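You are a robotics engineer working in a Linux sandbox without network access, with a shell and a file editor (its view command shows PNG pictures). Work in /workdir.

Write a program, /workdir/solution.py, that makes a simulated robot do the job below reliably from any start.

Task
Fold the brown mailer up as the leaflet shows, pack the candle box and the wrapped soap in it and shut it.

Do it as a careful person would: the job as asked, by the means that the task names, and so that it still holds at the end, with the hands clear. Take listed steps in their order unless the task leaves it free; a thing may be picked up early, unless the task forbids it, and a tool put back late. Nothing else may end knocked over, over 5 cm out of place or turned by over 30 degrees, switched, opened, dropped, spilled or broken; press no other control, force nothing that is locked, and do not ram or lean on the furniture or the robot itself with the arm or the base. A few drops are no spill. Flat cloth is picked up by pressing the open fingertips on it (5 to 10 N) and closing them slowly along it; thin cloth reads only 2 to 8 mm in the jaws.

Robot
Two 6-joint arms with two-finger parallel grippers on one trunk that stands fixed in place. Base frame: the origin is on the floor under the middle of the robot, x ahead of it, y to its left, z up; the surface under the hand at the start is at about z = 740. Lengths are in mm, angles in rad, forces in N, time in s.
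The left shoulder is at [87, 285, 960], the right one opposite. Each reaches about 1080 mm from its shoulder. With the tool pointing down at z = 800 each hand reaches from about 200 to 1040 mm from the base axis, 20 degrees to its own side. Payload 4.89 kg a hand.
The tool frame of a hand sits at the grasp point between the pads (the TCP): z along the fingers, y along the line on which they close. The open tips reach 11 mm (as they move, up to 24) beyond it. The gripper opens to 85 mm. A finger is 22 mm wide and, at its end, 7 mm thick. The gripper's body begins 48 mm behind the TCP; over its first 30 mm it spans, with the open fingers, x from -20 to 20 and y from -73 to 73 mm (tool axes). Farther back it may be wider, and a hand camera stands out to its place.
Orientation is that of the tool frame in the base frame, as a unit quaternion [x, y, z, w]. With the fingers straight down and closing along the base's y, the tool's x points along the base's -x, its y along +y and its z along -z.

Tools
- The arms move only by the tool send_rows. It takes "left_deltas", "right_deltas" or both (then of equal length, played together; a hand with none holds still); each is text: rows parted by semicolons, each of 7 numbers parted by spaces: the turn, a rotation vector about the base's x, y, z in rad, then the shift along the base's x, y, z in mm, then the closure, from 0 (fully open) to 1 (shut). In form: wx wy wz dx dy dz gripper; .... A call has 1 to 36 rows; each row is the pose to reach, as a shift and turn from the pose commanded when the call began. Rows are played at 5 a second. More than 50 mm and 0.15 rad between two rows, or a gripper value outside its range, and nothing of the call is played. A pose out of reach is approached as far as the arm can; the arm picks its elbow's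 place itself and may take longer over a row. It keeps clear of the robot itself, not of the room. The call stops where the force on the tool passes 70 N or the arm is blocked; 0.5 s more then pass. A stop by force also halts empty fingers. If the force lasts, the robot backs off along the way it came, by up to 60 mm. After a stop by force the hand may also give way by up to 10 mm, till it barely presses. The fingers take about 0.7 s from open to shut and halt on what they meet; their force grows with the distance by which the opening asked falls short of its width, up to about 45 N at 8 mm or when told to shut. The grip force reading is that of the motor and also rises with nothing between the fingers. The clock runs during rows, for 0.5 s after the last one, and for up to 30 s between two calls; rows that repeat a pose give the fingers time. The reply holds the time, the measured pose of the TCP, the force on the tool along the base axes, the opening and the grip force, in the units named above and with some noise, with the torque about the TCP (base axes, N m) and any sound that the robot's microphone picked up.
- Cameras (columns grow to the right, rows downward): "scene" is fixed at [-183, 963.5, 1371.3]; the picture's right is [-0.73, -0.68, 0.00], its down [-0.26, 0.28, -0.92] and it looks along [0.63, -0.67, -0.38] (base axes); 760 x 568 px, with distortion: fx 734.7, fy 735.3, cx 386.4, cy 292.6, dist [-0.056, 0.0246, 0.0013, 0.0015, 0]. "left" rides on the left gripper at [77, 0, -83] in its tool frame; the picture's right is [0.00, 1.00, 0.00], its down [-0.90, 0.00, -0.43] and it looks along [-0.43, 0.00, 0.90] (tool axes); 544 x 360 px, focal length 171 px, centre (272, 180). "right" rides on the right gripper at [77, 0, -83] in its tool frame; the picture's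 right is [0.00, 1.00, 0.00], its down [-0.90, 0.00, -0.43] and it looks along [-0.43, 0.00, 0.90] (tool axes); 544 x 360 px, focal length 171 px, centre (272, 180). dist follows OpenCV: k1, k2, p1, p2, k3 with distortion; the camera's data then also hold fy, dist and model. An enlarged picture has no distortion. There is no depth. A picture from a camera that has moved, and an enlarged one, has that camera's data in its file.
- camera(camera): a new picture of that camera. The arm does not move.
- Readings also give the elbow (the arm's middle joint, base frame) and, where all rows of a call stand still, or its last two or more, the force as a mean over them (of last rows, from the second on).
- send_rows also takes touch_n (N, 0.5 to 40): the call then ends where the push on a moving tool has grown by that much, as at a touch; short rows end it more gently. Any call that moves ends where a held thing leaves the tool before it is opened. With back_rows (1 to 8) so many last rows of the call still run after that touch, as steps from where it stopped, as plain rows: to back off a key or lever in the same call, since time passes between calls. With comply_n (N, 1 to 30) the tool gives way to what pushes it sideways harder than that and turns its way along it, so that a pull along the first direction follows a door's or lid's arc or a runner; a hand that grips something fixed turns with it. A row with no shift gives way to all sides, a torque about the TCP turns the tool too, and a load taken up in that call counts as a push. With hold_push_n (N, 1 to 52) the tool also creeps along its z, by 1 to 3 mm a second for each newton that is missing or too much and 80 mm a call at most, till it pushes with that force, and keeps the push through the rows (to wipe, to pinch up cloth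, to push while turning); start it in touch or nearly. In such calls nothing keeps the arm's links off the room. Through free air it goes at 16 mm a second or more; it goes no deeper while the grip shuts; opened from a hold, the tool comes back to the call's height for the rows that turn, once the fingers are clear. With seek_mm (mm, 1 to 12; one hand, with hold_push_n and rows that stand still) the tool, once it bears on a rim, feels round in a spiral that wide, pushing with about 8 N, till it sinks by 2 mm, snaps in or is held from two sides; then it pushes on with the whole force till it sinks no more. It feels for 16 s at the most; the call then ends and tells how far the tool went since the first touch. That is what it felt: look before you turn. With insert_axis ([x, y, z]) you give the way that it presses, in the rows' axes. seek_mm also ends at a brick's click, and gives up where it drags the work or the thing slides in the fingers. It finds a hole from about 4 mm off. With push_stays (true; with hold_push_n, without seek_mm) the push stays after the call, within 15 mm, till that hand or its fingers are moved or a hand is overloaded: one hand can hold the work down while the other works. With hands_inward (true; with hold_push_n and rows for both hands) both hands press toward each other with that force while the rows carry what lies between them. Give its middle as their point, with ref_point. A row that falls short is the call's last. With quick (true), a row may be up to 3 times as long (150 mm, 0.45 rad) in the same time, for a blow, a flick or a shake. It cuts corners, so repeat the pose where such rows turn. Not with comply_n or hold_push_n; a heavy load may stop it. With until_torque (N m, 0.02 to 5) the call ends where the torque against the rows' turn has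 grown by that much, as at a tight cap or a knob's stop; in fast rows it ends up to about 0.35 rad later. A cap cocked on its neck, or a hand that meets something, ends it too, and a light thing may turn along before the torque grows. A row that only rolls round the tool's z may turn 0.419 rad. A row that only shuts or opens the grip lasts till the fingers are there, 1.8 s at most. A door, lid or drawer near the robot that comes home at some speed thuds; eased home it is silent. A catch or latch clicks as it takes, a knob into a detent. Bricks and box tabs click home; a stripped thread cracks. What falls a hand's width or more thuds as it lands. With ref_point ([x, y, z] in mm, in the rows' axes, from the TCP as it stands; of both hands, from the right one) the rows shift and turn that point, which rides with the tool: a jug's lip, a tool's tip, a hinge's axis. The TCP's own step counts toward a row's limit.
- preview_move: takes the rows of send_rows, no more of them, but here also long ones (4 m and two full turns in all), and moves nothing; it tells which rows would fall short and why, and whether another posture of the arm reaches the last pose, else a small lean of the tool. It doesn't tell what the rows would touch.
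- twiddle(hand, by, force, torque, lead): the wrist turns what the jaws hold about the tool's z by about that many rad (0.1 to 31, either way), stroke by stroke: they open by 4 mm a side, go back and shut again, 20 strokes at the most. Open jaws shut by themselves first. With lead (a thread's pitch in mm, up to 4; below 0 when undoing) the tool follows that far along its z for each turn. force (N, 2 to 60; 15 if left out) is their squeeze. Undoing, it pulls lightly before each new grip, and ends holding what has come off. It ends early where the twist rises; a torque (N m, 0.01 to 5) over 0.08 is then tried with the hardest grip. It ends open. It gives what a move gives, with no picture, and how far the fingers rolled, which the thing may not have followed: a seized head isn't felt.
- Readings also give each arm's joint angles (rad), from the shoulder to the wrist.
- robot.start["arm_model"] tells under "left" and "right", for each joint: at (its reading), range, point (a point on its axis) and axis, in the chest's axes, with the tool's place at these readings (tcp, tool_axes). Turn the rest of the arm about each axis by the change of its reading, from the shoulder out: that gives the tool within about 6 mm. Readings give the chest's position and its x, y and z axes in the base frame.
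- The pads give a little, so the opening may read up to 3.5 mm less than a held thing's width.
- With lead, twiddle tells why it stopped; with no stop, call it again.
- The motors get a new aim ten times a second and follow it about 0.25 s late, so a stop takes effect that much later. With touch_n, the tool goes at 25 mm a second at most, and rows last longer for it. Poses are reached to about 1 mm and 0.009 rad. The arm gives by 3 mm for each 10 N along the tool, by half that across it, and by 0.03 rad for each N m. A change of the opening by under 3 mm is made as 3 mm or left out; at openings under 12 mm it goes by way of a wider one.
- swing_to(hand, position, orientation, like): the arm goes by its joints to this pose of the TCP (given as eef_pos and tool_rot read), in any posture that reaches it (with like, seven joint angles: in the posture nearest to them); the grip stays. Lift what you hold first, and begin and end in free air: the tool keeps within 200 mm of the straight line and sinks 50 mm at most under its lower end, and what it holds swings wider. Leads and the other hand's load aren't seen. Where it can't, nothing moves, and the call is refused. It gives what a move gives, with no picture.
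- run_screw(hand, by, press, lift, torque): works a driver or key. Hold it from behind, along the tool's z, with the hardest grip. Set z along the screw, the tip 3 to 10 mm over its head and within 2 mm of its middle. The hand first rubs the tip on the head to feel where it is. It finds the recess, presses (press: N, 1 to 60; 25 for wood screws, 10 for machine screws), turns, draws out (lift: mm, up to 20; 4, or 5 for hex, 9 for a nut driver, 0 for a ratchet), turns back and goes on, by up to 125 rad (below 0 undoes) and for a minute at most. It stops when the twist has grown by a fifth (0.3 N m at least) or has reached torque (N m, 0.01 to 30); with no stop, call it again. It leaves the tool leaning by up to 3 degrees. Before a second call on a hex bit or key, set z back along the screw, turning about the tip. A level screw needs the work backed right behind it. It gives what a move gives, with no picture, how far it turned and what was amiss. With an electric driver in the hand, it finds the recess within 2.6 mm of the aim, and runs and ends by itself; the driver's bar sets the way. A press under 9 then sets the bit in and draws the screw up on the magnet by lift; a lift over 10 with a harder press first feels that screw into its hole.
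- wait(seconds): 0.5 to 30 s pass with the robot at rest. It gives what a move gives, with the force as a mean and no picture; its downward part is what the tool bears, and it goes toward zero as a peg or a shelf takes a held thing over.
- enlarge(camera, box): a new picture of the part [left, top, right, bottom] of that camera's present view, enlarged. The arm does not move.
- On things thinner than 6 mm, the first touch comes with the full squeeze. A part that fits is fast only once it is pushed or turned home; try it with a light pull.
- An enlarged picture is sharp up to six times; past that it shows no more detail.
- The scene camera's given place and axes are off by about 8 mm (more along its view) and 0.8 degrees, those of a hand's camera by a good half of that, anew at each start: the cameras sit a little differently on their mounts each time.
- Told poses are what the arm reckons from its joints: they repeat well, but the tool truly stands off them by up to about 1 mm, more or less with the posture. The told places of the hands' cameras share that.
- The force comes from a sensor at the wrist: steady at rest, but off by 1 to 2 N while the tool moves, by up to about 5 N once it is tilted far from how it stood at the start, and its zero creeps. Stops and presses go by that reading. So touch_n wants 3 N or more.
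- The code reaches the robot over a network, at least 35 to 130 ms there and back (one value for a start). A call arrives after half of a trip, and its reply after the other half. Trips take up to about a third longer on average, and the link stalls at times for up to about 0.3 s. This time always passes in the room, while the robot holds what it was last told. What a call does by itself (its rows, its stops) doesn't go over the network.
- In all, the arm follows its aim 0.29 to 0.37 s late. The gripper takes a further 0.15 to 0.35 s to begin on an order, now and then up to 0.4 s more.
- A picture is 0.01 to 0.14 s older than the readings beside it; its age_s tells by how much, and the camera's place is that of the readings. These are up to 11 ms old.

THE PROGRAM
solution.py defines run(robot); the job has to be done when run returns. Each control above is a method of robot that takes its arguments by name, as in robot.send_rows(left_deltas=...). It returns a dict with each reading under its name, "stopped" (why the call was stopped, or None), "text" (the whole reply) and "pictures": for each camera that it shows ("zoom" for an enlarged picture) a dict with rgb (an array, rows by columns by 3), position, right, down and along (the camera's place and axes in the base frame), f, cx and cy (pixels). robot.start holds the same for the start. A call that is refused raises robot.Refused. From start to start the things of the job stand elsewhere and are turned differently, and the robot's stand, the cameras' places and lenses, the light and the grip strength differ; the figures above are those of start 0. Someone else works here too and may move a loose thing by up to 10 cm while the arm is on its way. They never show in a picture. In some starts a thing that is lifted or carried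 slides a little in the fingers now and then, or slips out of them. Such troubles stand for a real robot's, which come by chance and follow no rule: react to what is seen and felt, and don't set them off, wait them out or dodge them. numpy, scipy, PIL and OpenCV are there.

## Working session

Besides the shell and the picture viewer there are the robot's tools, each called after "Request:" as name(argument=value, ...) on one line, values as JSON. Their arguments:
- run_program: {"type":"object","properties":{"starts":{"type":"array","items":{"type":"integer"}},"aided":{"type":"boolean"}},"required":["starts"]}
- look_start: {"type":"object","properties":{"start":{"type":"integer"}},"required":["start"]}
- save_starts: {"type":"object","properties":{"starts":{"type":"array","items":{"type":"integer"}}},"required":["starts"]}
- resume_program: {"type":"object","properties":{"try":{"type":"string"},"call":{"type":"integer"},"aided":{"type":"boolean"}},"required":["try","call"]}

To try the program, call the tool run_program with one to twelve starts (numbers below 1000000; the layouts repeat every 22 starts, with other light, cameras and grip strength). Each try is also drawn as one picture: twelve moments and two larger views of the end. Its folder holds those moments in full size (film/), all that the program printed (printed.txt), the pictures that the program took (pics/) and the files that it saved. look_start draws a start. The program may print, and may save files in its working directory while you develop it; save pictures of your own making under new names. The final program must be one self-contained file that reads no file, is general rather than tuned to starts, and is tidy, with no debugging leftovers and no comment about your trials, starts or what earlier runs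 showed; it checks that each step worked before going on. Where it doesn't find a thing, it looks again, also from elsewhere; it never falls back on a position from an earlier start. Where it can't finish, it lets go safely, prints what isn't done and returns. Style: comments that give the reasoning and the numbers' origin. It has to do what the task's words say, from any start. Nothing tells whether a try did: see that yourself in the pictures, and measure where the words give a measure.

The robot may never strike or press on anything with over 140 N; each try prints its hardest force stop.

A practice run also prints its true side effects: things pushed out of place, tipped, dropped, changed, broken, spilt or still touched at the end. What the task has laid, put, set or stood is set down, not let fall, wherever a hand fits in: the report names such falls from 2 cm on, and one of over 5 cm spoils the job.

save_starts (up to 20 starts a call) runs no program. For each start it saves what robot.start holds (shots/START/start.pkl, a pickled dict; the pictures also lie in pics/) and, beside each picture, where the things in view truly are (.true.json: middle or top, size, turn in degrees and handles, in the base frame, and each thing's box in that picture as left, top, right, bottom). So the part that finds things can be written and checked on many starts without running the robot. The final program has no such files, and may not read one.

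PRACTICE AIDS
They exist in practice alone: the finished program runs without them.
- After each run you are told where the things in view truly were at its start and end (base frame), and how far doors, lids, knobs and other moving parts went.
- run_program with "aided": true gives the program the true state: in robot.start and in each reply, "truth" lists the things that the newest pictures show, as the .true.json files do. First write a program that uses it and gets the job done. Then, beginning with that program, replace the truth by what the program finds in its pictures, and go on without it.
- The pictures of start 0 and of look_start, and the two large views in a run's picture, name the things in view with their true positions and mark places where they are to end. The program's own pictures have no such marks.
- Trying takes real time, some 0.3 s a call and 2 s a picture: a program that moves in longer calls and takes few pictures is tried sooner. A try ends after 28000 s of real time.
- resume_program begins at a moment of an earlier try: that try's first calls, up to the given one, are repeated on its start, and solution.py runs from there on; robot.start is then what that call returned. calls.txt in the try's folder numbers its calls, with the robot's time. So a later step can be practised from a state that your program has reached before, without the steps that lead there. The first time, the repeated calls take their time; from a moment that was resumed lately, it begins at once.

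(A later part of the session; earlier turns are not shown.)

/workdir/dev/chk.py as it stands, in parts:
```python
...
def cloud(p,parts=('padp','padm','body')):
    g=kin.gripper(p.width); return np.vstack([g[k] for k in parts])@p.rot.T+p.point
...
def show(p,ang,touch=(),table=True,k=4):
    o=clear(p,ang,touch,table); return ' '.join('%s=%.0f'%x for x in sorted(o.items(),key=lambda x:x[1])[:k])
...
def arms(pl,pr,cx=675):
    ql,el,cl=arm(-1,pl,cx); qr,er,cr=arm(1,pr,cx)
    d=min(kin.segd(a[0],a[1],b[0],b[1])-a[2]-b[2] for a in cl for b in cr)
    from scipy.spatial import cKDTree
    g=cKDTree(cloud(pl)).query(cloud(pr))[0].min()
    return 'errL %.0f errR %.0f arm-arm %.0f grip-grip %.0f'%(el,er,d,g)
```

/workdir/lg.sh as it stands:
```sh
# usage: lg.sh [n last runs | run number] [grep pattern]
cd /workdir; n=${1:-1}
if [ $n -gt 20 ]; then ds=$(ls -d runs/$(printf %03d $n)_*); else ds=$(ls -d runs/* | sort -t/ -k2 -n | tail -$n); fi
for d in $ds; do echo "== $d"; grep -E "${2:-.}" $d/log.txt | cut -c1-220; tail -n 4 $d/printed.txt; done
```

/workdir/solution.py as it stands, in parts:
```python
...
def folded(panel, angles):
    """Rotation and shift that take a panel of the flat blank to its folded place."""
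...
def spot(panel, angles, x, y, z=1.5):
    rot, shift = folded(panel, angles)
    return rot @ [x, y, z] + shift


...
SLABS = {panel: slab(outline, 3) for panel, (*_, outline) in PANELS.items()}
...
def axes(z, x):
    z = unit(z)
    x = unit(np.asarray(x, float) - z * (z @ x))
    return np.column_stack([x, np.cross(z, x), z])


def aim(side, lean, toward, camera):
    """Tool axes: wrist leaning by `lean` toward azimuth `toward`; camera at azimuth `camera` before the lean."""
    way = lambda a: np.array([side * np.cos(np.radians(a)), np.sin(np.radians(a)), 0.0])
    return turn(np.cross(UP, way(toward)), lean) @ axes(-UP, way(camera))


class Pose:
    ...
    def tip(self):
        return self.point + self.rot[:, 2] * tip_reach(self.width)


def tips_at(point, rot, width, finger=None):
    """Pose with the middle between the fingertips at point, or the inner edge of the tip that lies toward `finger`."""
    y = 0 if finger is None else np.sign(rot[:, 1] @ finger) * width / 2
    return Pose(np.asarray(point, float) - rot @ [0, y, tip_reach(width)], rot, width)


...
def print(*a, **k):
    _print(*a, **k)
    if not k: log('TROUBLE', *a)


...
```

Request:
run_program(starts=[8,2,5,6,10,11], aided=true)

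```text
start 8: the program ran to its end; ended at 750 s after 309 calls; force stops 0; side effects: none; picture: runs/057_start8/film.png
truly, at the start (base frame, mm): brown mailer middle [751.0, 10.0, 741.0], turned -128.0 degrees; candle box middle [1009.0, 254.0, 749.0], turned -123.0 degrees; brown mailer inside top [754.0, 7.0, 743.0], turned -128.0 degrees; wrapped soap middle [844.0, -429.0, 750.0], turned 54.0 degrees; brown mailer right back ear middle [741.0, -151.0, 741.0], turned to 0.0 degrees (shut 90.0, open 0.0); brown mailer right lid wing middle [821.0, -200.0, 741.0], turned to 0.0 degrees (shut 90.0, open 0.0); brown mailer right inner wall middle [621.0, -154.0, 741.0], turned to 0.0 degrees (shut 90.0, open 0.0); brown mailer right wall top middle [642.0, -127.0, 741.0], turned to 0.0 degrees (shut 90.0, open 0.0); brown mailer right outer wall middle [664.0, -100.0, 741.0], turned to 0.0 degrees (shut 90.0, open 0.0); brown mailer back wall middle [824.0, -48.0, 741.0], turned to -0.0 degrees (shut 90.0, open 0.0); brown mailer lid middle [896.0, -105.0, 741.0], turned to -0.0 degrees (shut 90.0, open 0.0); brown mailer right front ear middle [597.0, -37.0, 741.0], turned to -0.0 degrees (shut 90.0, open 0.0); brown mailer front wall middle [678.0, 68.0, 741.0], turned to 0.0 degrees (shut 90.0, open 0.0); brown mailer left front ear middle [762.0, 171.0, 741.0], turned to -0.0 degrees (shut 90.0, open 0.0); brown mailer tuck flap middle [964.0, -160.0, 741.0], turned to -0.0 degrees (shut 90.0, open 0.0); brown mailer left outer wall middle [838.0, 119.0, 741.0], turned to 0.0 degrees (shut 90.0, open 0.0)
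truly, at the end (base frame, mm): brown mailer middle [680.0, -9.0, 741.0], turned -88.0 degrees; candle box middle [674.0, -5.0, 752.0], turned -88.0 degrees; wrapped soap middle [670.0, -10.0, 771.0], turned 95.0 degrees; brown mailer right lid wing middle [680.0, -105.0, 820.0], turned to 91.0 degrees (shut 90.0, open 0.0); brown mailer left lid wing middle [674.0, 88.0, 820.0], turned to 91.0 degrees (shut 90.0, open 0.0); brown mailer right wall top middle [683.0, -114.0, 804.0], turned to 93.4 degrees (shut 90.0, open 0.0); brown mailer left wall top middle [677.0, 97.0, 804.0], turned to 92.7 degrees (shut 90.0, open 0.0); brown mailer right outer wall middle [683.0, -117.0, 773.0], turned to 89.6 degrees (shut 90.0, open 0.0); brown mailer left outer wall middle [677.0, 100.0, 773.0], turned to 89.6 degrees (shut 90.0, open 0.0); brown mailer tuck flap middle [614.0, -10.0, 873.0], turned to 34.5 degrees (shut 90.0, open 0.0); brown mailer lid middle [691.0, -8.0, 839.0], turned to 54.2 degrees (shut 90.0, open 0.0); brown mailer front wall middle [619.0, -10.0, 773.0], turned to 89.9 degrees (shut 90.0, open 0.0)
truly, parts that move: brown mailer right back ear turns from 90 (shut) to 0 (open) degrees: 0 at the start, -17.4 to 162.3 on the way, 89.6 at the end; brown mailer right lid wing turns from 90 (shut) to 0 (open) degrees: 0 at the start, -1.5 to 172 on the way, 91 at the end; brown mailer right inner wall turns from 90 (shut) to 0 (open) degrees: 0 at the start, 0 to 107.7 on the way, 85.9 at the end; brown mailer right wall top turns from 90 (shut) to 0 (open) degrees: 0 at the start, 0 to 97.7 on the way, 93.4 at the end; brown mailer right outer wall turns from 90 (shut) to 0 (open) degrees: 0 at the start, 0 to 90.4 on the way, 89.6 at the end;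 brown mailer back wall turns from 90 (shut) to 0 (open) degrees: -0 at the start, -0 to 145.3 on the way, 91.2 at the end; brown mailer lid turns from 90 (shut) to 0 (open) degrees: -0 at the start, -7.5 to 87 on the way, 54.2 at the end; brown mailer right front ear turns from 90 (shut) to 0 (open) degrees: -0 at the start, -11.8 to 160.7 on the way, 89.5 at the end
GIVE UP shut the lid every try has failed

start 2: the program ran to its end; ended at 663 s after 283 calls; force stops 0; side effects: none; picture: runs/057_start2/film.png
truly, at the start (base frame, mm): brown mailer middle [634.0, -88.0, 741.0], turned -100.0 degrees; candle box middle [610.0, 306.0, 749.0], turned 125.0 degrees; brown mailer inside top [638.0, -89.0, 743.0], turned -100.0 degrees; wrapped soap middle [623.0, -494.0, 750.0], turned 11.0 degrees; brown mailer left front ear middle [567.0, 59.0, 741.0], turned to -0.0 degrees (shut 90.0, open 0.0); brown mailer right inner wall middle [597.0, -294.0, 741.0], turned to 0.0 degrees (shut 90.0, open 0.0); brown mailer right wall top middle [603.0, -260.0, 741.0], turned to 0.0 degrees (shut 90.0, open 0.0); brown mailer right front ear middle [520.0, -202.0, 741.0], turned to -0.0 degrees (shut 90.0, open 0.0); brown mailer right outer wall middle [609.0, -226.0, 741.0], turned to 0.0 degrees (shut 90.0, open 0.0); brown mailer left wall top middle [665.0, 84.0, 741.0], turned to 0.0 degrees (shut 90.0, open 0.0); brown mailer left outer wall middle [658.0, 50.0, 741.0], turned to 0.0 degrees (shut 90.0, open 0.0); brown mailer left inner wall middle [671.0, 118.0, 741.0], turned to 0.0 degrees (shut 90.0, open 0.0); brown mailer front wall middle [542.0, -72.0, 741.0], turned to 0.0 degrees (shut 90.0, open 0.0); brown mailer right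 back ear middle [701.0, -234.0, 741.0], turned to 0.0 degrees (shut 90.0, open 0.0); brown mailer left back ear middle [747.0, 26.0, 741.0], turned to 0.0 degrees (shut 90.0, open 0.0); brown mailer back wall middle [726.0, -104.0, 741.0], turned to -0.0 degrees (shut 90.0, open 0.0)
truly, at the end (base frame, mm): brown mailer right wall top middle [628.0, -106.0, 804.0], turned to 93.5 degrees (shut 90.0, open 0.0); brown mailer left wall top middle [629.0, 104.0, 804.0], turned to 93.4 degrees (shut 90.0, open 0.0); brown mailer right outer wall middle [628.0, -110.0, 773.0], turned to 89.6 degrees (shut 90.0, open 0.0); brown mailer left outer wall middle [629.0, 107.0, 773.0], turned to 89.6 degrees (shut 90.0, open 0.0); brown mailer right lid wing middle [628.0, -97.0, 780.0], turned to 93.5 degrees (shut 90.0, open 0.0); brown mailer right inner wall middle [628.0, -103.0, 773.0], turned to 85.9 degrees (shut 90.0, open 0.0); brown mailer left lid wing middle [628.0, 94.0, 780.0], turned to 94.3 degrees (shut 90.0, open 0.0); brown mailer left inner wall middle [629.0, 100.0, 773.0], turned to 85.9 degrees (shut 90.0, open 0.0); brown mailer lid middle [628.0, -1.0, 804.0], turned to 89.5 degrees (shut 90.0, open 0.0); brown mailer tuck flap middle [569.0, -1.0, 775.0], turned to 90.1 degrees (shut 90.0, open 0.0); brown mailer front wall middle [566.0, -1.0, 773.0], turned to 89.1 degrees (shut 90.0, open 0.0); brown mailer back wall middle [689.0, -1.0, 773.0], turned to 91.2 degrees (shut 90.0, open 0.0)
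truly, parts that move: brown mailer left front ear turns from 90 (shut) to 0 (open) degrees: -0 at the start, -12.8 to 160.9 on the way, 89.5 at the end; brown mailer right inner wall turns from 90 (shut) to 0 (open) degrees: 0 at the start, 0 to 108.6 on the way, 85.9 at the end; brown mailer right wall top turns from 90 (shut) to 0 (open) degrees: 0 at the start, -0.1 to 97.5 on the way, 93.5 at the end; brown mailer right front ear turns from 90 (shut) to 0 (open) degrees: -0 at the start, -12.8 to 161 on the way, 89.5 at the end; brown mailer right outer wall turns from 90 (shut) to 0 (open) degrees: 0 at the start, 0 to 90.4 on the way, 89.6 at the end; brown mailer left wall top turns from 90 (shut) to 0 (open) degrees: 0 at the start, -0.3 to 98.3 on the way, 93.4 at the end; brown mailer left outer wall turns from 90 (shut) to 0 (open) degrees: 0 at the start, 0 to 90.4 on the way, 89.6 at the end; brown mailer left inner wall turns from 90 (shut) to 0 (open) degrees: 0 at the start, 0 to 108 on the way, 85.9 at the end
Trying to slide the blank to the edge: it has slipped out of the fingers.

start 5: the program ran to its end; ended at 684 s after 269 calls; force stops 0; side effects: none; picture: runs/057_start5/film.png
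truly, at the start (base frame, mm): brown mailer middle [771.0, -32.0, 741.0], turned -45.0 degrees; candle box middle [810.0, 338.0, 749.0], turned 134.0 degrees; brown mailer inside top [774.0, -29.0, 743.0], turned -45.0 degrees; wrapped soap middle [783.0, -397.0, 750.0], turned 175.0 degrees; brown mailer front wall middle [706.0, -98.0, 741.0], turned to 0.0 degrees (shut 90.0, open 0.0); brown mailer left inner wall middle [622.0, 115.0, 741.0], turned to 0.0 degrees (shut 90.0, open 0.0); brown mailer right front ear middle [801.0, -190.0, 741.0], turned to -0.0 degrees (shut 90.0, open 0.0); brown mailer left wall top middle [647.0, 91.0, 741.0], turned to 0.0 degrees (shut 90.0, open 0.0); brown mailer left front ear middle [612.0, -4.0, 741.0], turned to -0.0 degrees (shut 90.0, open 0.0); brown mailer left outer wall middle [672.0, 67.0, 741.0], turned to 0.0 degrees (shut 90.0, open 0.0); brown mailer left back ear middle [741.0, 127.0, 741.0], turned to 0.0 degrees (shut 90.0, open 0.0); brown mailer right outer wall middle [871.0, -130.0, 741.0], turned to 0.0 degrees (shut 90.0, open 0.0); brown mailer right wall top middle [895.0, -155.0, 741.0], turned to 0.0 degrees (shut 90.0, open 0.0); brown mailer right inner wall middle [920.0, -179.0, 741.0], turned to 0.0 degrees (shut 90.0, open 0.0); brown mailer left lid wing middle [816.0, 185.0, 741.0], turned to 0.0 degrees (shut 90.0, open 0.0)
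truly, at the end (base frame, mm): brown mailer right wall top middle [678.0, -105.0, 804.0], turned to 93.8 degrees (shut 90.0, open 0.0); brown mailer left wall top middle [677.0, 106.0, 804.0], turned to 93.4 degrees (shut 90.0, open 0.0); brown mailer right outer wall middle [678.0, -108.0, 773.0], turned to 89.6 degrees (shut 90.0, open 0.0); brown mailer left outer wall middle [677.0, 109.0, 773.0], turned to 89.6 degrees (shut 90.0, open 0.0); brown mailer right lid wing middle [678.0, -96.0, 780.0], turned to 91.7 degrees (shut 90.0, open 0.0); brown mailer left lid wing middle [676.0, 97.0, 780.0], turned to 91.5 degrees (shut 90.0, open 0.0); brown mailer right inner wall middle [678.0, -101.0, 773.0], turned to 85.6 degrees (shut 90.0, open 0.0); brown mailer left inner wall middle [677.0, 102.0, 773.0], turned to 85.9 degrees (shut 90.0, open 0.0); brown mailer lid middle [678.0, 0.0, 804.0], turned to 89.5 degrees (shut 90.0, open 0.0); brown mailer tuck flap middle [618.0, 0.0, 775.0], turned to 90.1 degrees (shut 90.0, open 0.0); brown mailer front wall middle [615.0, 0.0, 773.0], turned to 89.2 degrees (shut 90.0, open 0.0); brown mailer back wall middle [738.0, 1.0, 773.0], turned to 91.1 degrees (shut 90.0, open 0.0)
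truly, parts that move: brown mailer front wall turns from 90 (shut) to 0 (open) degrees: 0 at the start, 0 to 143.6 on the way, 89.2 at the end; brown mailer left inner wall turns from 90 (shut) to 0 (open) degrees: 0 at the start, 0 to 109.8 on the way, 85.9 at the end; brown mailer right front ear turns from 90 (shut) to 0 (open) degrees: -0 at the start, -12.3 to 163.2 on the way, 89.5 at the end; brown mailer left wall top turns from 90 (shut) to 0 (open) degrees: 0 at the start, -0.3 to 99 on the way, 93.4 at the end; brown mailer left front ear turns from 90 (shut) to 0 (open) degrees: -0 at the start, -12.3 to 163.1 on the way, 89.5 at the end; brown mailer left outer wall turns from 90 (shut) to 0 (open) degrees: 0 at the start, 0 to 90.4 on the way, 89.6 at the end; brown mailer left back ear turns from 90 (shut) to 0 (open) degrees: 0 at the start, -18.2 to 161.1 on the way, 89.6 at the end; brown mailer right outer wall turns from 90 (shut) to 0 (open) degrees: 0 at the start, 0 to 90.4 on the way, 89.6 at the end

start 6: the program ran to its end; ended at 687 s after 280 calls; force stops 0; side effects: none; picture: runs/057_start6/film.png
truly, at the start (base frame, mm): brown mailer middle [723.0, 77.0, 741.0], turned -99.0 degrees; candle box middle [856.0, 368.0, 749.0], turned -36.0 degrees; brown mailer inside top [727.0, 76.0, 743.0], turned -99.0 degrees; wrapped soap middle [705.0, -262.0, 750.0], turned -110.0 degrees; brown mailer right front ear middle [613.0, -40.0, 741.0], turned to -0.0 degrees (shut 90.0, open 0.0); brown mailer right inner wall middle [692.0, -130.0, 741.0], turned to 0.0 degrees (shut 90.0, open 0.0); brown mailer right wall top middle [697.0, -96.0, 741.0], turned to 0.0 degrees (shut 90.0, open 0.0); brown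 mailer right outer wall middle [702.0, -62.0, 741.0], turned to 0.0 degrees (shut 90.0, open 0.0); brown mailer left inner wall middle [754.0, 284.0, 741.0], turned to 0.0 degrees (shut 90.0, open 0.0); brown mailer left wall top middle [749.0, 250.0, 741.0], turned to 0.0 degrees (shut 90.0, open 0.0); brown mailer left front ear middle [652.0, 221.0, 741.0], turned to -0.0 degrees (shut 90.0, open 0.0); brown mailer front wall middle [631.0, 91.0, 741.0], turned to 0.0 degrees (shut 90.0, open 0.0); brown mailer left outer wall middle [744.0, 215.0, 741.0], turned to 0.0 degrees (shut 90.0, open 0.0); brown mailer right back ear middle [794.0, -68.0, 741.0], turned to 0.0 degrees (shut 90.0, open 0.0); brown mailer left back ear middle [833.0, 194.0, 741.0], turned to 0.0 degrees (shut 90.0, open 0.0); brown mailer back wall middle [815.0, 63.0, 741.0], turned to -0.0 degrees (shut 90.0, open 0.0)
truly, at the end (base frame, mm): brown mailer right wall top middle [683.0, -104.0, 804.0], turned to 93.6 degrees (shut 90.0, open 0.0); brown mailer left wall top middle [686.0, 107.0, 804.0], turned to 93.5 degrees (shut 90.0, open 0.0); brown mailer right outer wall middle [683.0, -107.0, 773.0], turned to 89.6 degrees (shut 90.0, open 0.0); brown mailer left outer wall middle [686.0, 110.0, 773.0], turned to 89.6 degrees (shut 90.0, open 0.0); brown mailer right lid wing middle [682.0, -95.0, 781.0], turned to 91.1 degrees (shut 90.0, open 0.0); brown mailer right inner wall middle [683.0, -100.0, 773.0], turned to 85.8 degrees (shut 90.0, open 0.0); brown mailer left lid wing middle [686.0, 98.0, 781.0], turned to 91.0 degrees (shut 90.0, open 0.0); brown mailer left inner wall middle [686.0, 103.0, 773.0], turned to 85.8 degrees (shut 90.0, open 0.0); brown mailer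 lid middle [685.0, 2.0, 804.0], turned to 89.3 degrees (shut 90.0, open 0.0); brown mailer tuck flap middle [626.0, 3.0, 775.0], turned to 90.3 degrees (shut 90.0, open 0.0); brown mailer front wall middle [623.0, 3.0, 773.0], turned to 89.2 degrees (shut 90.0, open 0.0); brown mailer back wall middle [745.0, 1.0, 773.0], turned to 91.2 degrees (shut 90.0, open 0.0); stamp tin lid middle [1015.0, -450.0, 778.0], turned -90.0 degrees; stamp tin middle [1015.0, -450.0, 760.0], turned -90.0 degrees
truly, parts that move: brown mailer right front ear turns from 90 (shut) to 0 (open) degrees: -0 at the start, -12.4 to 161.1 on the way, 89.5 at the end; brown mailer right inner wall turns from 90 (shut) to 0 (open) degrees: 0 at the start, 0 to 122.9 on the way, 85.8 at the end; brown mailer right wall top turns from 90 (shut) to 0 (open) degrees: 0 at the start, -0.1 to 94.7 on the way, 93.6 at the end; brown mailer right outer wall turns from 90 (shut) to 0 (open) degrees: 0 at the start, 0 to 90.5 on the way, 89.6 at the end; brown mailer left inner wall turns from 90 (shut) to 0 (open) degrees: 0 at the start, 0 to 107.9 on the way, 85.8 at the end; brown mailer left wall top turns from 90 (shut) to 0 (open) degrees: 0 at the start, -0.3 to 99 on the way, 93.5 at the end; brown mailer left front ear turns from 90 (shut) to 0 (open) degrees: -0 at the start, -12.4 to 160.7 on the way, 89.5 at the end; brown mailer front wall turns from 90 (shut) to 0 (open) degrees: 0 at the start, 0 to 143.6 on the way, 89.2 at the end

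start 10: the program ran to its end; ended at 794 s after 323 calls; force stops 0; side effects: none; picture: runs/057_start10/film.png
truly, at the start (base frame, mm): brown mailer middle [646.0, 32.0, 741.0], turned -72.0 degrees; candle box middle [645.0, 362.0, 749.0], turned -120.0 degrees; brown mailer inside top [650.0, 33.0, 743.0], turned -72.0 degrees; wrapped soap middle [587.0, -336.0, 750.0], turned -48.0 degrees; brown mailer right inner wall middle [712.0, -167.0, 741.0], turned to 0.0 degrees (shut 90.0, open 0.0); brown mailer right wall top middle [701.0, -134.0, 741.0], turned to 0.0 degrees (shut 90.0, open 0.0); brown mailer right front ear middle [601.0, -123.0, 741.0], turned to -0.0 degrees (shut 90.0, open 0.0); brown mailer right outer wall middle [690.0, -101.0, 741.0], turned to 0.0 degrees (shut 90.0, open 0.0); brown mailer left inner wall middle [580.0, 230.0, 741.0], turned to 0.0 degrees (shut 90.0, open 0.0); brown mailer left wall top middle [591.0, 198.0, 741.0], turned to 0.0 degrees (shut 90.0, open 0.0); brown mailer right back ear middle [775.0, -65.0, 741.0], turned to 0.0 degrees (shut 90.0, open 0.0); brown mailer left outer wall middle [602.0, 165.0, 741.0], turned to 0.0 degrees (shut 90.0, open 0.0); brown mailer left back ear middle [691.0, 186.0, 741.0], turned to 0.0 degrees (shut 90.0, open 0.0); brown mailer left front ear middle [517.0, 129.0, 741.0], turned to -0.0 degrees (shut 90.0, open 0.0); brown mailer front wall middle [558.0, 2.0, 741.0], turned to 0.0 degrees (shut 90.0, open 0.0); brown mailer left lid wing middle [784.0, 204.0, 741.0], turned to 0.0 degrees (shut 90.0, open 0.0)
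truly, at the end (base frame, mm): brown mailer middle [678.0, -4.0, 741.0], turned -89.0 degrees; candle box middle [673.0, 0.0, 752.0], turned -89.0 degrees; wrapped soap middle [672.0, -7.0, 771.0], turned -89.0 degrees; brown mailer right lid wing middle [676.0, -101.0, 820.0], turned to 91.8 degrees (shut 90.0, open 0.0); brown mailer left lid wing middle [673.0, 92.0, 820.0], turned to 91.7 degrees (shut 90.0, open 0.0); brown mailer right wall top middle [679.0, -109.0, 804.0], turned to 93.5 degrees (shut 90.0, open 0.0); brown mailer left wall top middle [676.0, 101.0, 804.0], turned to 93.3 degrees (shut 90.0, open 0.0); brown mailer right outer wall middle [679.0, -113.0, 773.0], turned to 89.6 degrees (shut 90.0, open 0.0); brown mailer left outer wall middle [676.0, 104.0, 773.0], turned to 89.6 degrees (shut 90.0, open 0.0); brown mailer right inner wall middle [679.0, -106.0, 773.0], turned to 85.9 degrees (shut 90.0, open 0.0); brown mailer tuck flap middle [611.0, -5.0, 874.0], turned to 31.0 degrees (shut 90.0, open 0.0); brown mailer lid middle [688.0, -4.0, 839.0], turned to 54.2 degrees (shut 90.0, open 0.0); brown mailer front wall middle [616.0, -5.0, 773.0], turned to 89.9 degrees (shut 90.0, open 0.0); brown mailer back wall middle [738.0, -3.0, 773.0], turned to 91.1 degrees (shut 90.0, open 0.0); stamp tin lid middle [965.0, -550.0, 778.0], turned -90.0 degrees
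truly, parts that move: brown mailer right inner wall turns from 90 (shut) to 0 (open) degrees: 0 at the start, 0 to 110.1 on the way, 85.9 at the end; brown mailer right wall top turns from 90 (shut) to 0 (open) degrees: 0 at the start, -0.1 to 97.8 on the way, 93.5 at the end; brown mailer right front ear turns from 90 (shut) to 0 (open) degrees: -0 at the start, -12.8 to 162.2 on the way, 89.5 at the end; brown mailer right outer wall turns from 90 (shut) to 0 (open) degrees: 0 at the start, 0 to 90.4 on the way, 89.6 at the end; brown mailer left inner wall turns from 90 (shut) to 0 (open) degrees: 0 at the start, 0 to 108.8 on the way, 86.1 at the end; brown mailer left wall top turns from 90 (shut) to 0 (open) degrees: 0 at the start, -0.3 to 98.2 on the way, 93.3 at the end; brown mailer right back ear turns from 90 (shut) to 0 (open) degrees: 0 at the start, -18.6 to 160.6 on the way, 89.6 at the end; brown mailer left outer wall turns from 90 (shut) to 0 (open) degrees: 0 at the start, 0 to 90.4 on the way, 89.6 at the end
GIVE UP shut the lid every try has failed

start 11: the program ran to its end; ended at 666 s after 279 calls; force stops 0; side effects: none; picture: runs/057_start11/film.png
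truly, at the start (base frame, mm): brown mailer middle [695.0, -66.0, 741.0], turned -111.0 degrees; candle box middle [629.0, 284.0, 749.0], turned 164.0 degrees; brown mailer inside top [699.0, -67.0, 743.0], turned -111.0 degrees; wrapped soap middle [600.0, -354.0, 750.0], turned 57.0 degrees; brown mailer left front ear middle [658.0, 91.0, 741.0], turned to -0.0 degrees (shut 90.0, open 0.0); brown mailer right inner wall middle [620.0, -261.0, 741.0], turned to 0.0 degrees (shut 90.0, open 0.0); brown mailer right wall top middle [632.0, -229.0, 741.0], turned to 0.0 degrees (shut 90.0, open 0.0); brown mailer front wall middle [609.0, -32.0, 741.0], turned to 0.0 degrees (shut 90.0, open 0.0); brown mailer right outer wall middle [645.0, -196.0, 741.0], turned to 0.0 degrees (shut 90.0, open 0.0); brown mailer right back ear middle [733.0, -222.0, 741.0], turned to 0.0 degrees (shut 90.0, open 0.0); brown mailer right front ear middle [562.0, -156.0, 741.0], turned to -0.0 degrees (shut 90.0, open 0.0); brown mailer left outer wall middle [746.0, 65.0, 741.0], turned to 0.0 degrees (shut 90.0, open 0.0); brown mailer left wall top middle [759.0, 97.0, 741.0], turned to 0.0 degrees (shut 90.0, open 0.0); brown mailer left inner wall middle [771.0, 129.0, 741.0], turned to 0.0 degrees (shut 90.0, open 0.0); brown mailer right lid wing middle [825.0, -245.0, 741.0], turned to 0.0 degrees (shut 90.0, open 0.0); brown mailer left back ear middle [829.0, 24.0, 741.0], turned to 0.0 degrees (shut 90.0, open 0.0)
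truly, at the end (base frame, mm): brown mailer middle [678.0, -2.0, 741.0], turned -89.0 degrees; brown mailer right wall top middle [679.0, -107.0, 804.0], turned to 93.7 degrees (shut 90.0, open 0.0); brown mailer left wall top middle [677.0, 103.0, 804.0], turned to 93.4 degrees (shut 90.0, open 0.0); brown mailer right outer wall middle [679.0, -111.0, 773.0], turned to 89.6 degrees (shut 90.0, open 0.0); brown mailer left outer wall middle [677.0, 106.0, 773.0], turned to 89.6 degrees (shut 90.0, open 0.0); brown mailer left lid wing middle [676.0, 94.0, 781.0], turned to 90.9 degrees (shut 90.0, open 0.0); brown mailer right lid wing middle [678.0, -97.0, 781.0], turned to 94.7 degrees (shut 90.0, open 0.0); brown mailer left inner wall middle [677.0, 99.0, 773.0], turned to 85.9 degrees (shut 90.0, open 0.0); brown mailer lid middle [678.0, -2.0, 805.0], turned to 88.7 degrees (shut 90.0, open 0.0); brown mailer tuck flap middle [619.0, -3.0, 777.0], turned to 90.9 degrees (shut 90.0, open 0.0); brown mailer front wall middle [616.0, -3.0, 773.0], turned to 89.2 degrees (shut 90.0, open 0.0)
truly, parts that move: brown mailer left front ear turns from 90 (shut) to 0 (open) degrees: -0 at the start, -12.1 to 160.2 on the way, 89.5 at the end; brown mailer right inner wall turns from 90 (shut) to 0 (open) degrees: 0 at the start, 0 to 110.1 on the way, 85.6 at the end; brown mailer right wall top turns from 90 (shut) to 0 (open) degrees: 0 at the start, -0.1 to 94.5 on the way, 93.7 at the end; brown mailer front wall turns from 90 (shut) to 0 (open) degrees: 0 at the start, 0 to 143.5 on the way, 89.2 at the end; brown mailer right outer wall turns from 90 (shut) to 0 (open) degrees: 0 at the start, 0 to 90.4 on the way, 89.6 at the end; brown mailer right back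 ear turns from 90 (shut) to 0 (open) degrees: 0 at the start, -17.9 to 162 on the way, 89.6 at the end; brown mailer right front ear turns from 90 (shut) to 0 (open) degrees: -0 at the start, -12.1 to 160.5 on the way, 89.5 at the end; brown mailer left outer wall turns from 90 (shut) to 0 (open) degrees: 0 at the start, 0 to 90.4 on the way, 89.6 at the end
```

```bash
cd /workdir; sh lg.sh 6 "TROUB|reach|limit|blocked|thud|STEP (3|7|9|14)" | cut -c1-150; for d in $(ls -d runs/* | tail -6); do grep LOOK $d/log.txt | tail -1 | cut -c1-260; done
```

```text
== runs/057_start10
STEP 3 fold the front wall from call 63 t=112
STEP 7 roll and latch the right wall from call 143 t=326
STEP 9 pack the candle box from call 210 t=521
STEP 14 shut the lid from call 278 t=682
TROUBLE GIVE UP shut the lid every try has failed
GIVE UP shut the lid every try has failed
== runs/057_start11
STEP 3 fold the front wall from call 48 t=82
STEP 7 roll and latch the right wall from call 128 t=292
STEP 9 pack the candle box from call 195 t=475
STEP 14 shut the lid from call 263 t=630
== runs/057_start2
TROUBLE Trying to slide the blank to the edge: it has slipped out of the fingers.
STEP 3 fold the front wall from call 53 t=84
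STEP 7 roll and latch the right wall from call 133 t=293
STEP 9 pack the candle box from call 200 t=476
STEP 14 shut the lid from call 268 t=628
Trying to slide the blank to the edge: it has slipped out of the fingers.
== runs/057_start5
STEP 3 fold the front wall from call 38 t=70
STEP 7 roll and latch the right wall from call 118 t=290
STEP 9 pack the candle box from call 185 t=480
STEP 14 shut the lid from call 253 t=643
== runs/057_start6
STEP 3 fold the front wall from call 48 t=85
STEP 7 roll and latch the right wall from call 128 t=302
STEP 9 pack the candle box from call 195 t=488
STEP 14 shut the lid from call 264 t=648
== runs/057_start8
STEP 3 fold the front wall from call 38 t=69
STEP 7 roll and latch the right wall from call 109 t=259
STEP 9 pack the candle box from call 176 t=437
STEP 14 shut the lid from call 264 t=645
TROUBLE GIVE UP shut the lid every try has failed
GIVE UP shut the lid every try has failed
  LOOK look 676.2 -5.3 -89.2 err -1.8 -1.3 -0.2 F=80/90 L=55/55 Rbe=90/90 Lbe=90/90 Rfe=90/90 Lfe=91/90 B=91/91 Ro=90/90 Rt=100/94 Ri=85/86 Lo=88/90 Lt=101/93 Li=85/86 Lw=90/92 Rw=89/92 T=30/31
  LOOK look 679.0 -2.2 -89.1 err 1.0 -0.2 -0.1 F=90/89 L=90/89 Rbe=90/90 Lbe=90/90 Rfe=90/90 Lfe=90/90 B=92/91 Ro=92/90 Rt=102/94 Ri=85/86 Lo=92/90 Lt=103/93 Li=85/86 Lw=89/91 Rw=95/95 T=90/91
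  LOOK look 629.7 -1.0 -90.2 err 1.7 -0.0 -0.2 F=89/89 L=90/90 Rbe=90/90 Lbe=90/90 Rfe=90/90 Lfe=90/90 B=92/91 Ro=92/90 Rt=102/94 Ri=85/86 Lo=92/90 Lt=102/93 Li=85/86 Lw=91/94 Rw=91/94 T=90/90
  LOOK look 677.9 0.1 -89.6 err 0.9 0.1 0.4 F=89/89 L=90/90 Rbe=90/90 Lbe=90/90 Rfe=90/90 Lfe=90/90 B=92/91 Ro=91/90 Rt=100/94 Ri=85/86 Lo=91/90 Lt=101/93 Li=85/86 Lw=89/92 Rw=87/92 T=90/90
  LOOK look 685.1 1.2 -91.1 err 0.1 -0.8 -0.1 F=90/89 L=90/89 Rbe=90/90 Lbe=90/90 Rfe=90/90 Lfe=90/90 B=92/91 Ro=92/90 Rt=102/94 Ri=85/86 Lo=91/90 Lt=103/94 Li=86/86 Lw=88/91 Rw=90/91 T=90/90
  LOOK look 681.8 -8.2 -88.3 err 1.8 0.8 -0.3 F=90/90 L=54/54 Rbe=90/90 Lbe=90/90 Rfe=90/90 Lfe=90/90 B=92/91 Ro=92/90 Rt=102/93 Ri=85/86 Lo=90/90 Lt=103/93 Li=85/87 Lw=91/91 Rw=89/91 T=34/34
```

```bash
cd /workdir; sed -n '/STEP 13/,$p' runs/057_start10/log.txt | cut -c1-230 | head -42; echo ======; sed -n '/STEP 14/,$p' runs/057_start8/log.txt | cut -c1-200 | head -14;  echo ======; sed -n '/STEP 14/,$p' runs/057_start11/log.txt | cut -c1-200 | head -14;  echo ======; sed -n '/STEP 14/,$p' runs/057_start5/log.txt | cut -c1-200 | head -14
```

```text
STEP 13 crease the tuck flap from call 262 t=642
  hold_rim:2 #263 l[-116 -18 68] F[-2 -1 0] w60 g0 (-1) d[0 -1 -0] 
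  bear_down:1 #264 l[-114 -17 61] F[-4 -5 31] w63 g11 (-1) d[0 -1 -0] 
  crease_tuck:4 #265 r[19 66 201] F[-1 0 1] w50 g0 (30) d[0 -1 -0] 
  crease_tuck:5 #266 r[19 66 200] F[-2 -1 0] w3 g52 (31) d[0 -1 -0] 
  crease_tuck:8 #267 r[19 84 198] F[-1 -4 0] w3 g52 (31) d[0 -1 -0] T=26 L=-7 B=86
  crease_tuck:8 #268 r[19 73 185] F[-2 -0 2] w3 g52 (30) d[1 2 1] T=90
  crease_tuck:8 #269 r[21 -54 139] F[3 3 1] w3 g52 (31) d[1 1 -0] T=11 L=54
  crease_tuck:8 #270 r[21 -11 177] F[1 -0 0] w3 g52 (31) d[1 1 -0] T=40 L=27 B=91
  crease_tuck:9 #271 r[19 -11 177] F[-2 0 -1] w40 g0 (31) d[1 1 -0] 
  crease_tuck:10 #272 r[169 -67 199] F[-2 1 -1] w40 g0 (31) d[1 1 -0] 
  leave_rim:1 #274 l[-114 -16 80] F[-1 -1 -1] w60 g0 (-1) d[3 1 -0] 
  leave_rim:2 #275 l[-150 -16 140] F[-1 -1 -1] w60 g0 (-1) d[3 1 -0] 
  look:4 #276 r[289 -31 210] F[-1 -0 -1] w85 g0 | l[-289 -30 210] F[-1 -0 -0] w85 g0 d[3 1 -0] 
  LOOK look 677.4 -1.4 -89.9 err 0.4 0.6 0.1 F=89/90 L=25/26 Rbe=90/90 Lbe=90/90 Rfe=90/90 Lfe=90/90 B=93/91 Ro=91/90 Rt=100/94 Ri=85/86 Lo=92/90 Lt=101/94 Li=85/86 Lw=90/92 Rw=89/92 T=41/40
STEP 14 shut the lid from call 278 t=682
  hold_rim:2 #279 l[-115 -18 69] F[-1 -1 -0] w60 g0 (-1) d[1 -0 -0] 
  bear_down:1 #280 l[-114 -17 60] F[-5 -4 31] w63 g9 (-1) d[1 -0 -0] 
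  shut:6 #281 r[15 -8 185] F[-0 -0 1] w54 g0 (30) d[1 -0 -0] 
  shut:7 #282 r[15 3 124] F[-0 0 3] w54 g0 (32) d[1 -0 -0] L=50
  shut:8 #283 r[14 -17 91] F[-1 1 2] w53 g0 (31) d[1 -0 -0] L=77
  shut:9 #284 r[15 -30 77] F[-1 1 1] w54 g0 (31) d[1 -0 -0] L=86
  shut:12 #285 r[14 -68 77] F[0 1 1] w54 g1 (31) d[1 -0 -0] L=82
  shut:13 #286 r[15 -67 68] F[0 0 8] w54 g2 (31) d[1 -0 -0] T=33 L=87
  shut:14 #287 r[14 -69 134] F[1 -1 0] w54 g0 (31) d[1 -0 -0] L=54
  leave_rim:1 #289 l[-113 -17 80] F[-1 -1 -1] w60 g0 (1) d[2 -0 -0] 
  leave_rim:2 #290 l[-150 -17 140] F[-1 -1 -1] w60 g0 (0) d[2 -0 -0] 
  look:4 #291 r[288 -31 210] F[-1 1 -1] w85 g0 | l[-289 -30 209] F[-1 -0 -0] w83 g0 d[2 -0 1] 
  LOOK look 676.0 -4.2 -89.4 err -1.0 -1.2 -0.4 F=81/90 L=53/55 Rbe=90/90 Lbe=90/90 Rfe=90/90 Lfe=89/90 B=91/91 Ro=85/90 Rt=100/94 Ri=85/86 Lo=87/90 Lt=101/93 Li=85/86 Lw=90/92 Rw=89/92 T=33/33
  hold_rim:2 #294 l[-116 -19 68] F[-1 -0 0] w60 g0 (-0) d[-1 1 0] L=52
  bear_down:1 #295 l[-114 -17 61] F[-5 -4 30] w62 g10 (-1) d[-1 1 0] 
  shut:6 #296 r[14 -51 145] F[0 -1 0] w54 g0 (33) d[-1 1 0] 
  shut:7 #297 r[14 -18 89] F[1 -1 1] w54 g0 (33) d[-1 1 0] L=80 T=40
  shut:8 #298 r[13 -18 90] F[-0 -1 0] w54 g0 (33) d[-1 1 0] 
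  shut:9 #299 r[14 -30 76] F[-1 -1 1] w54 g0 (33) d[-1 1 0] L=86
  shut:12 #300 r[14 -68 77] F[-0 0 1] w54 g1 (33) d[-0 1 0] L=83
  shut:13 #301 r[14 -68 68] F[0 1 10] w55 g2 (32) d[-0 1 0] T=31 L=87
  shut:14 #302 r[14 -69 133] F[-0 -1 -1] w54 g0 (33) d[-0 1 0] L=54
  leave_rim:1 #304 l[-114 -18 80] F[-1 -1 -0] w60 g0 (-1) d[-0 1 0] 
  leave_rim:2 #305 l[-150 -17 141] F[-1 -0 -1] w60 g0 (-0) d[-0 1 0] 
  look:4 #306 r[289 -31 210] F[-0 -0 -0] w85 g0 | l[-290 -30 209] F[-0 -1 0] w85 g0 d[-0 1 0] 
  LOOK look 676.1 -4.5 -89.3 err -0.9 -0.5 -0.3 F=80/90 L=55/55 Rbe=90/90 Lbe=90/90 Rfe=90/90 Lfe=90/90 B=91/91 Ro=89/90 Rt=100/94 Ri=85/86 Lo=87/90 Lt=101/93 Li=85/86 Lw=90/92 Rw=89/92 T=30/31
======
STEP 14 shut the lid from call 264 t=645
  hold_rim:2 #265 l[-116 -18 68] F[1 0 -0] w60 g0 (0) d[0 -1 0] 
  bear_down:1 #266 l[-113 -17 61] F[-0 -3 32] w62 g10 (0) d[0 -1 0] 
  shut:6 #267 r[14 -10 187] F[1 -1 1] w54 g0 (30) d[0 -1 0] 
  shut:7 #268 r[16 3 123] F[1 -1 2] w54 g0 (32) d[1 -1 0] L=50
  shut:8 #269 r[15 -17 92] F[1 1 1] w54 g0 (32) d[1 -1 0] L=77
  shut:9 #270 r[15 -29 77] F[1 2 1] w54 g0 (32) d[1 -1 0] L=86
  shut:12 #271 r[16 -68 77] F[1 1 2] w54 g0 (31) d[1 -1 0] L=82
  shut:13 #272 r[15 -67 68] F[1 1 9] w55 g2 (32) d[1 -1 0] T=32 L=87
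  shut:14 #273 r[16 -68 134] F[0 -0 0] w54 g0 (32) d[1 -1 0] L=55
  leave_rim:1 #275 l[-112 -17 81] F[1 -0 -1] w60 g0 (-0) d[1 -1 0] T=34
  leave_rim:2 #276 l[-149 -16 140] F[1 -0 -2] w60 g0 (-0) d[1 -1 0] 
  look:4 #277 r[291 -29 210] F[0 -0 0] w85 g0 | l[-290 -30 210] F[0 0 -0] w85 g0 d[1 -1 0] 
  LOOK look 681.4 -7.2 -88.4 err 1.4 0.8 -0.4 F=90/90 L=51/54 Rbe=90/90 Lbe=90/90 Rfe=90/90 Lfe=90/90 B=92/91 Ro=90/90 Rt=102/94 Ri=85/86 Lo=91/90 Lt=102/93 Li=85/86 Lw=91/91 Rw=89/91 T=35/35
======
STEP 14 shut the lid from call 263 t=630
  hold_rim:2 #264 l[-115 -19 68] F[3 0 0] w60 g0 (-0) d[0 -1 0] 
  bear_down:1 #265 l[-113 -18 61] F[1 -5 32] w62 g10 (-0) d[0 -1 0] 
  shut:6 #266 r[15 -9 185] F[-1 1 -0] w54 g0 (32) d[0 -1 0] 
  shut:7 #267 r[15 1 125] F[0 -4 5] w55 g3 (32) d[0 -1 0] T=114 L=40 B=88
  shut:8 #268 r[15 -19 92] F[-1 -4 4] w55 g3 (32) d[0 -1 0] L=63
  shut:9 #269 r[15 -28 79] F[-0 3 3] w56 g7 (32) d[0 -1 0] T=108 L=70
  shut:12 #271 r[15 -67 77] F[-1 2 2] w54 g1 (31) d[0 -1 0] T=97 L=82
  shut:13 #272 r[15 -68 65] F[1 1 3] w54 g0 (31) d[0 -1 0] T=91 L=89
  shut:14 #273 r[15 -68 134] F[-0 0 -0] w54 g0 (31) d[0 -1 0] B=91
  leave_rim:1 #275 l[-113 -18 80] F[3 1 -1] w60 g0 (-0) d[0 -1 0] 
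  leave_rim:2 #276 l[-149 -17 140] F[3 0 -0] w60 g0 (-0) d[0 -1 0] 
  look:4 #277 r[290 -29 209] F[-0 0 -1] w85 g0 | l[-290 -30 210] F[2 0 -0] w85 g0 d[0 -1 0] 
  LOOK look 679.0 -2.2 -89.1 err 1.0 -0.2 -0.1 F=90/89 L=90/89 Rbe=90/90 Lbe=90/90 Rfe=90/90 Lfe=90/90 B=92/91 Ro=92/90 Rt=102/94 Ri=85/86 Lo=92/90 Lt=103/93 Li=85/86 Lw=89/91 Rw=95/95 T=90/91
======
STEP 14 shut the lid from call 253 t=643
  hold_rim:2 #254 l[-115 -18 68] F[0 1 -1] w59 g0 (-2) d[-0 -0 -0] 
  bear_down:1 #255 l[-113 -17 61] F[-1 -4 32] w62 g11 (-1) d[-0 -0 -0] 
  shut:6 #256 r[15 -9 185] F[1 -2 -1] w54 g0 (33) d[1 -0 -0] 
  shut:7 #257 r[15 1 124] F[2 -6 6] w55 g4 (32) d[1 -0 -0] T=114 L=43 B=87
  shut:8 #258 r[15 -18 92] F[1 -3 4] w55 g3 (32) d[1 -0 -0] L=66
  shut:9 #259 r[15 -27 79] F[1 4 3] w56 g6 (32) d[1 -0 -0] T=109 L=71
  shut:12 #261 r[15 -67 77] F[1 3 2] w54 g1 (32) d[1 -0 -0] T=96 L=82
  shut:13 #262 r[16 -68 65] F[-0 1 2] w54 g0 (32) d[1 -0 -0] T=90 L=90
  shut:14 #263 r[15 -69 134] F[0 1 -0] w54 g0 (32) d[1 -0 -0] B=91
  leave_rim:1 #265 l[-113 -17 81] F[0 1 -2] w59 g0 (-0) d[1 -0 -0] 
  leave_rim:2 #266 l[-149 -17 140] F[1 1 -1] w59 g0 (0) d[1 -0 -0] 
  look:4 #267 r[289 -31 209] F[2 0 -0] w83 g0 | l[-290 -30 210] F[1 1 -1] w85 g0 d[1 -0 -0] 
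  LOOK look 677.9 0.1 -89.6 err 0.9 0.1 0.4 F=89/89 L=90/90 Rbe=90/90 Lbe=90/90 Rfe=90/90 Lfe=90/90 B=92/91 Ro=91/90 Rt=100/94 Ri=85/86 Lo=91/90 Lt=101/93 Li=85/86 Lw=89/92 Rw=87/92 T=90/90
```

```bash
cd /workdir && cat > tmp/c.py <<'EOF'
import sys; sys.path.insert(0,'/workdir'); sys.path.insert(0,'/workdir/dev')
import solution as s
from chk import *
import matplotlib; matplotlib.use('Agg')
EOF
python3 tmp/c.py 2>&1 | tail -1
cat > tmp/c.py <<'EOF'
import sys; sys.path.insert(0,'/workdir'); sys.path.insert(0,'/workdir/dev')
import solution as s
from chk import *
def astride(lid, tuck, radius, width, past):
    angles = {'back': 90, 'lid': lid, 'tuck': tuck}
    rot, shift = s.folded('lid', angles)
    point = s.spot('tuck', angles, 15, 244.1 + radius, 0)
    slope = np.arcsin((point - shift) @ rot[:, 2] / np.hypot(width, past)) + np.arctan(past / width)
    chord = np.cos(slope) * rot[:, 1] + np.sin(slope) * rot[:, 2]
    along = np.cross([1, 0, 0], chord)
    return s.tips_at(point + past * along, s.axes(along, [1, 0, 0]), width, chord)
base={'front':90,'back':90,('wing',1):90,('wing',-1):90}
for sd in (1,-1): base.update({('outer',sd):90,('top',sd):94,('inner',sd):86,('front ear',sd):90,('back ear',sd):90})
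rim=s.tips_at([-113, -18, 62], s.aim(-1, 30, 0, 0), 60)
tiles=[]
for lid,tuck in ((26,40),(54,33)):
    top=min(lid+10,55)
    keys=[(lid,tuck,61,85,13),(lid+3,tuck+4,54,85,13),((lid+3+top)/2,80,54,85,12),(top,100,54,85,10),(top,118,54,85,6),(top,122,33,54,0),(62,122,32,54,0),(76,106,22,54,0)]
    row=[]
    for k in keys:
        p=astride(*k); ang={**base,'lid':k[0],'tuck':k[1]}
        print(k,p.tip(),'lean %.0f'%np.degrees(np.arctan2(-p.rot[1,2],-p.rot[2,2])),show(p,ang,touch=('lid','tuck'),k=6),arms(rim,p,700))
        im=np.full((260,260,3),255,np.uint8); px=lambda P:(np.c_[130+P[:,1],255-P[:,2]]).astype(np.int32)
        for n in ('base','front','back','lid','tuck'):
            r,t=s.folded(n,ang); cv2.fillConvexPoly(im,cv2.convexHull(px(s.SLABS[n]@r.T+t)),(30,90,160))
        for q in px(cloud(p)): cv2.circle(im,tuple(map(int,q)),0,(0,0,0))
        row.append(im)
    tiles.append(np.hstack(row[:6]))
cv2.imwrite('tmp/a.png',np.vstack(tiles))
EOF
python3 tmp/c.py; rm -f log.txt
```

```text
ModuleNotFoundError: No module named 'matplotlib'
(26, 40, 61, 85, 13) [ 15.  -14.7 166.8] lean 28 lid(pad)=0 tuck(pad)=7 tuck=27 lid=34 wingR=70 back=85 errL 0 errR 0 arm-arm 135 grip-grip 97
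(29, 44, 54, 85, 13) [ 15.  -15.4 155.9] lean 26 lid(pad)=-0 tuck(pad)=1 tuck=25 lid=34 wingR=70 back=76 errL 0 errR 0 arm-arm 130 grip-grip 91
(32.5, 80, 54, 85, 12) [ 15.  -13.6 126.8] lean 10 lid(pad)=-0 tuck(pad)=1 tuck=18 lid=18 wingR=53 back=59 errL 0 errR 0 arm-arm 118 grip-grip 77
(36, 100, 54, 85, 10) [ 15.   -6.6 108.1] lean 7 lid(pad)=0 tuck(pad)=0 tuck=6 lid=6 wingR=40 back=41 errL 0 errR 0 arm-arm 113 grip-grip 70
(36, 118, 54, 85, 6) [15.   5.8 97.1] lean 14 lid(pad)=-0 lid=0 tuck(pad)=0 tuck=1 back=22 wingR=34 errL 0 errR 0 arm-arm 114 grip-grip 68
(36, 122, 33, 54, 0) [ 15.    2.7 122. ] lean 20 lid(pad)=-0 tuck(pad)=-0 tuck=8 lid=9 back=53 wingR=64 errL 0 errR 0 arm-arm 125 grip-grip 82
(62, 122, 32, 54, 0) [ 15.  -16.6  90.9] lean -5 lid(pad)=0 tuck(pad)=0 tuck=8 lid=10 front=26 back=52 errL 0 errR 0 arm-arm 109 grip-grip 68
(76, 106, 22, 54, 0) [ 15.  -29.   76.5] lean -11 tuck(pad)=-0 lid(pad)=0 front=6 tuck=18 lid=19 back=58 errL 0 errR 0 arm-arm 109 grip-grip 67
(54, 33, 61, 85, 13) [ 15.  -54.9 123.2] lean 4 lid(pad)=0 tuck(pad)=7 tuck=27 lid=35 wingR=70 front=71 errL 0 errR 0 arm-arm 118 grip-grip 75
(57, 37, 54, 85, 13) [ 15.  -50.9 112.9] lean 2 lid(pad)=0 tuck(pad)=0 tuck=25 lid=35 front=59 wingR=70 errL 0 errR 0 arm-arm 115 grip-grip 72
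(56.0, 80, 54, 85, 12) [ 15.  -32.3  91.6] lean -13 lid(pad)=0 tuck(pad)=1 tuck=18 lid=18 front=21 wingR=53 errL 0 errR 0 arm-arm 111 grip-grip 67
(55, 100, 54, 85, 10) [ 15.  -17.2  83.5] lean -12 lid(pad)=-0 tuck(pad)=0 tuck=6 lid=6 front=10 wingR=40 errL 0 errR 0 arm-arm 107 grip-grip 67
(55, 118, 54, 85, 6) [15.  -1.8 77.2] lean -5 lid(pad)=-0 lid=0 tuck(pad)=0 tuck=1 front=13 back=21 errL 0 errR 0 arm-arm 105 grip-grip 67
(55, 122, 33, 54, 0) [ 15.  -12.9  99.7] lean 1 lid(pad)=-0 tuck(pad)=0 tuck=8 lid=9 front=39 back=52 errL 0 errR 0 arm-arm 112 grip-grip 70
(62, 122, 32, 54, 0) [ 15.  -16.6  90.9] lean -5 lid(pad)=0 tuck(pad)=0 tuck=8 lid=10 front=26 back=52 errL 0 errR 0 arm-arm 109 grip-grip 68
(76, 106, 22, 54, 0) [ 15.  -29.   76.5] lean -11 tuck(pad)=-0 lid(pad)=0 front=6 tuck=18 lid=19 back=58 errL 0 errR 0 arm-arm 109 grip-grip 67
```

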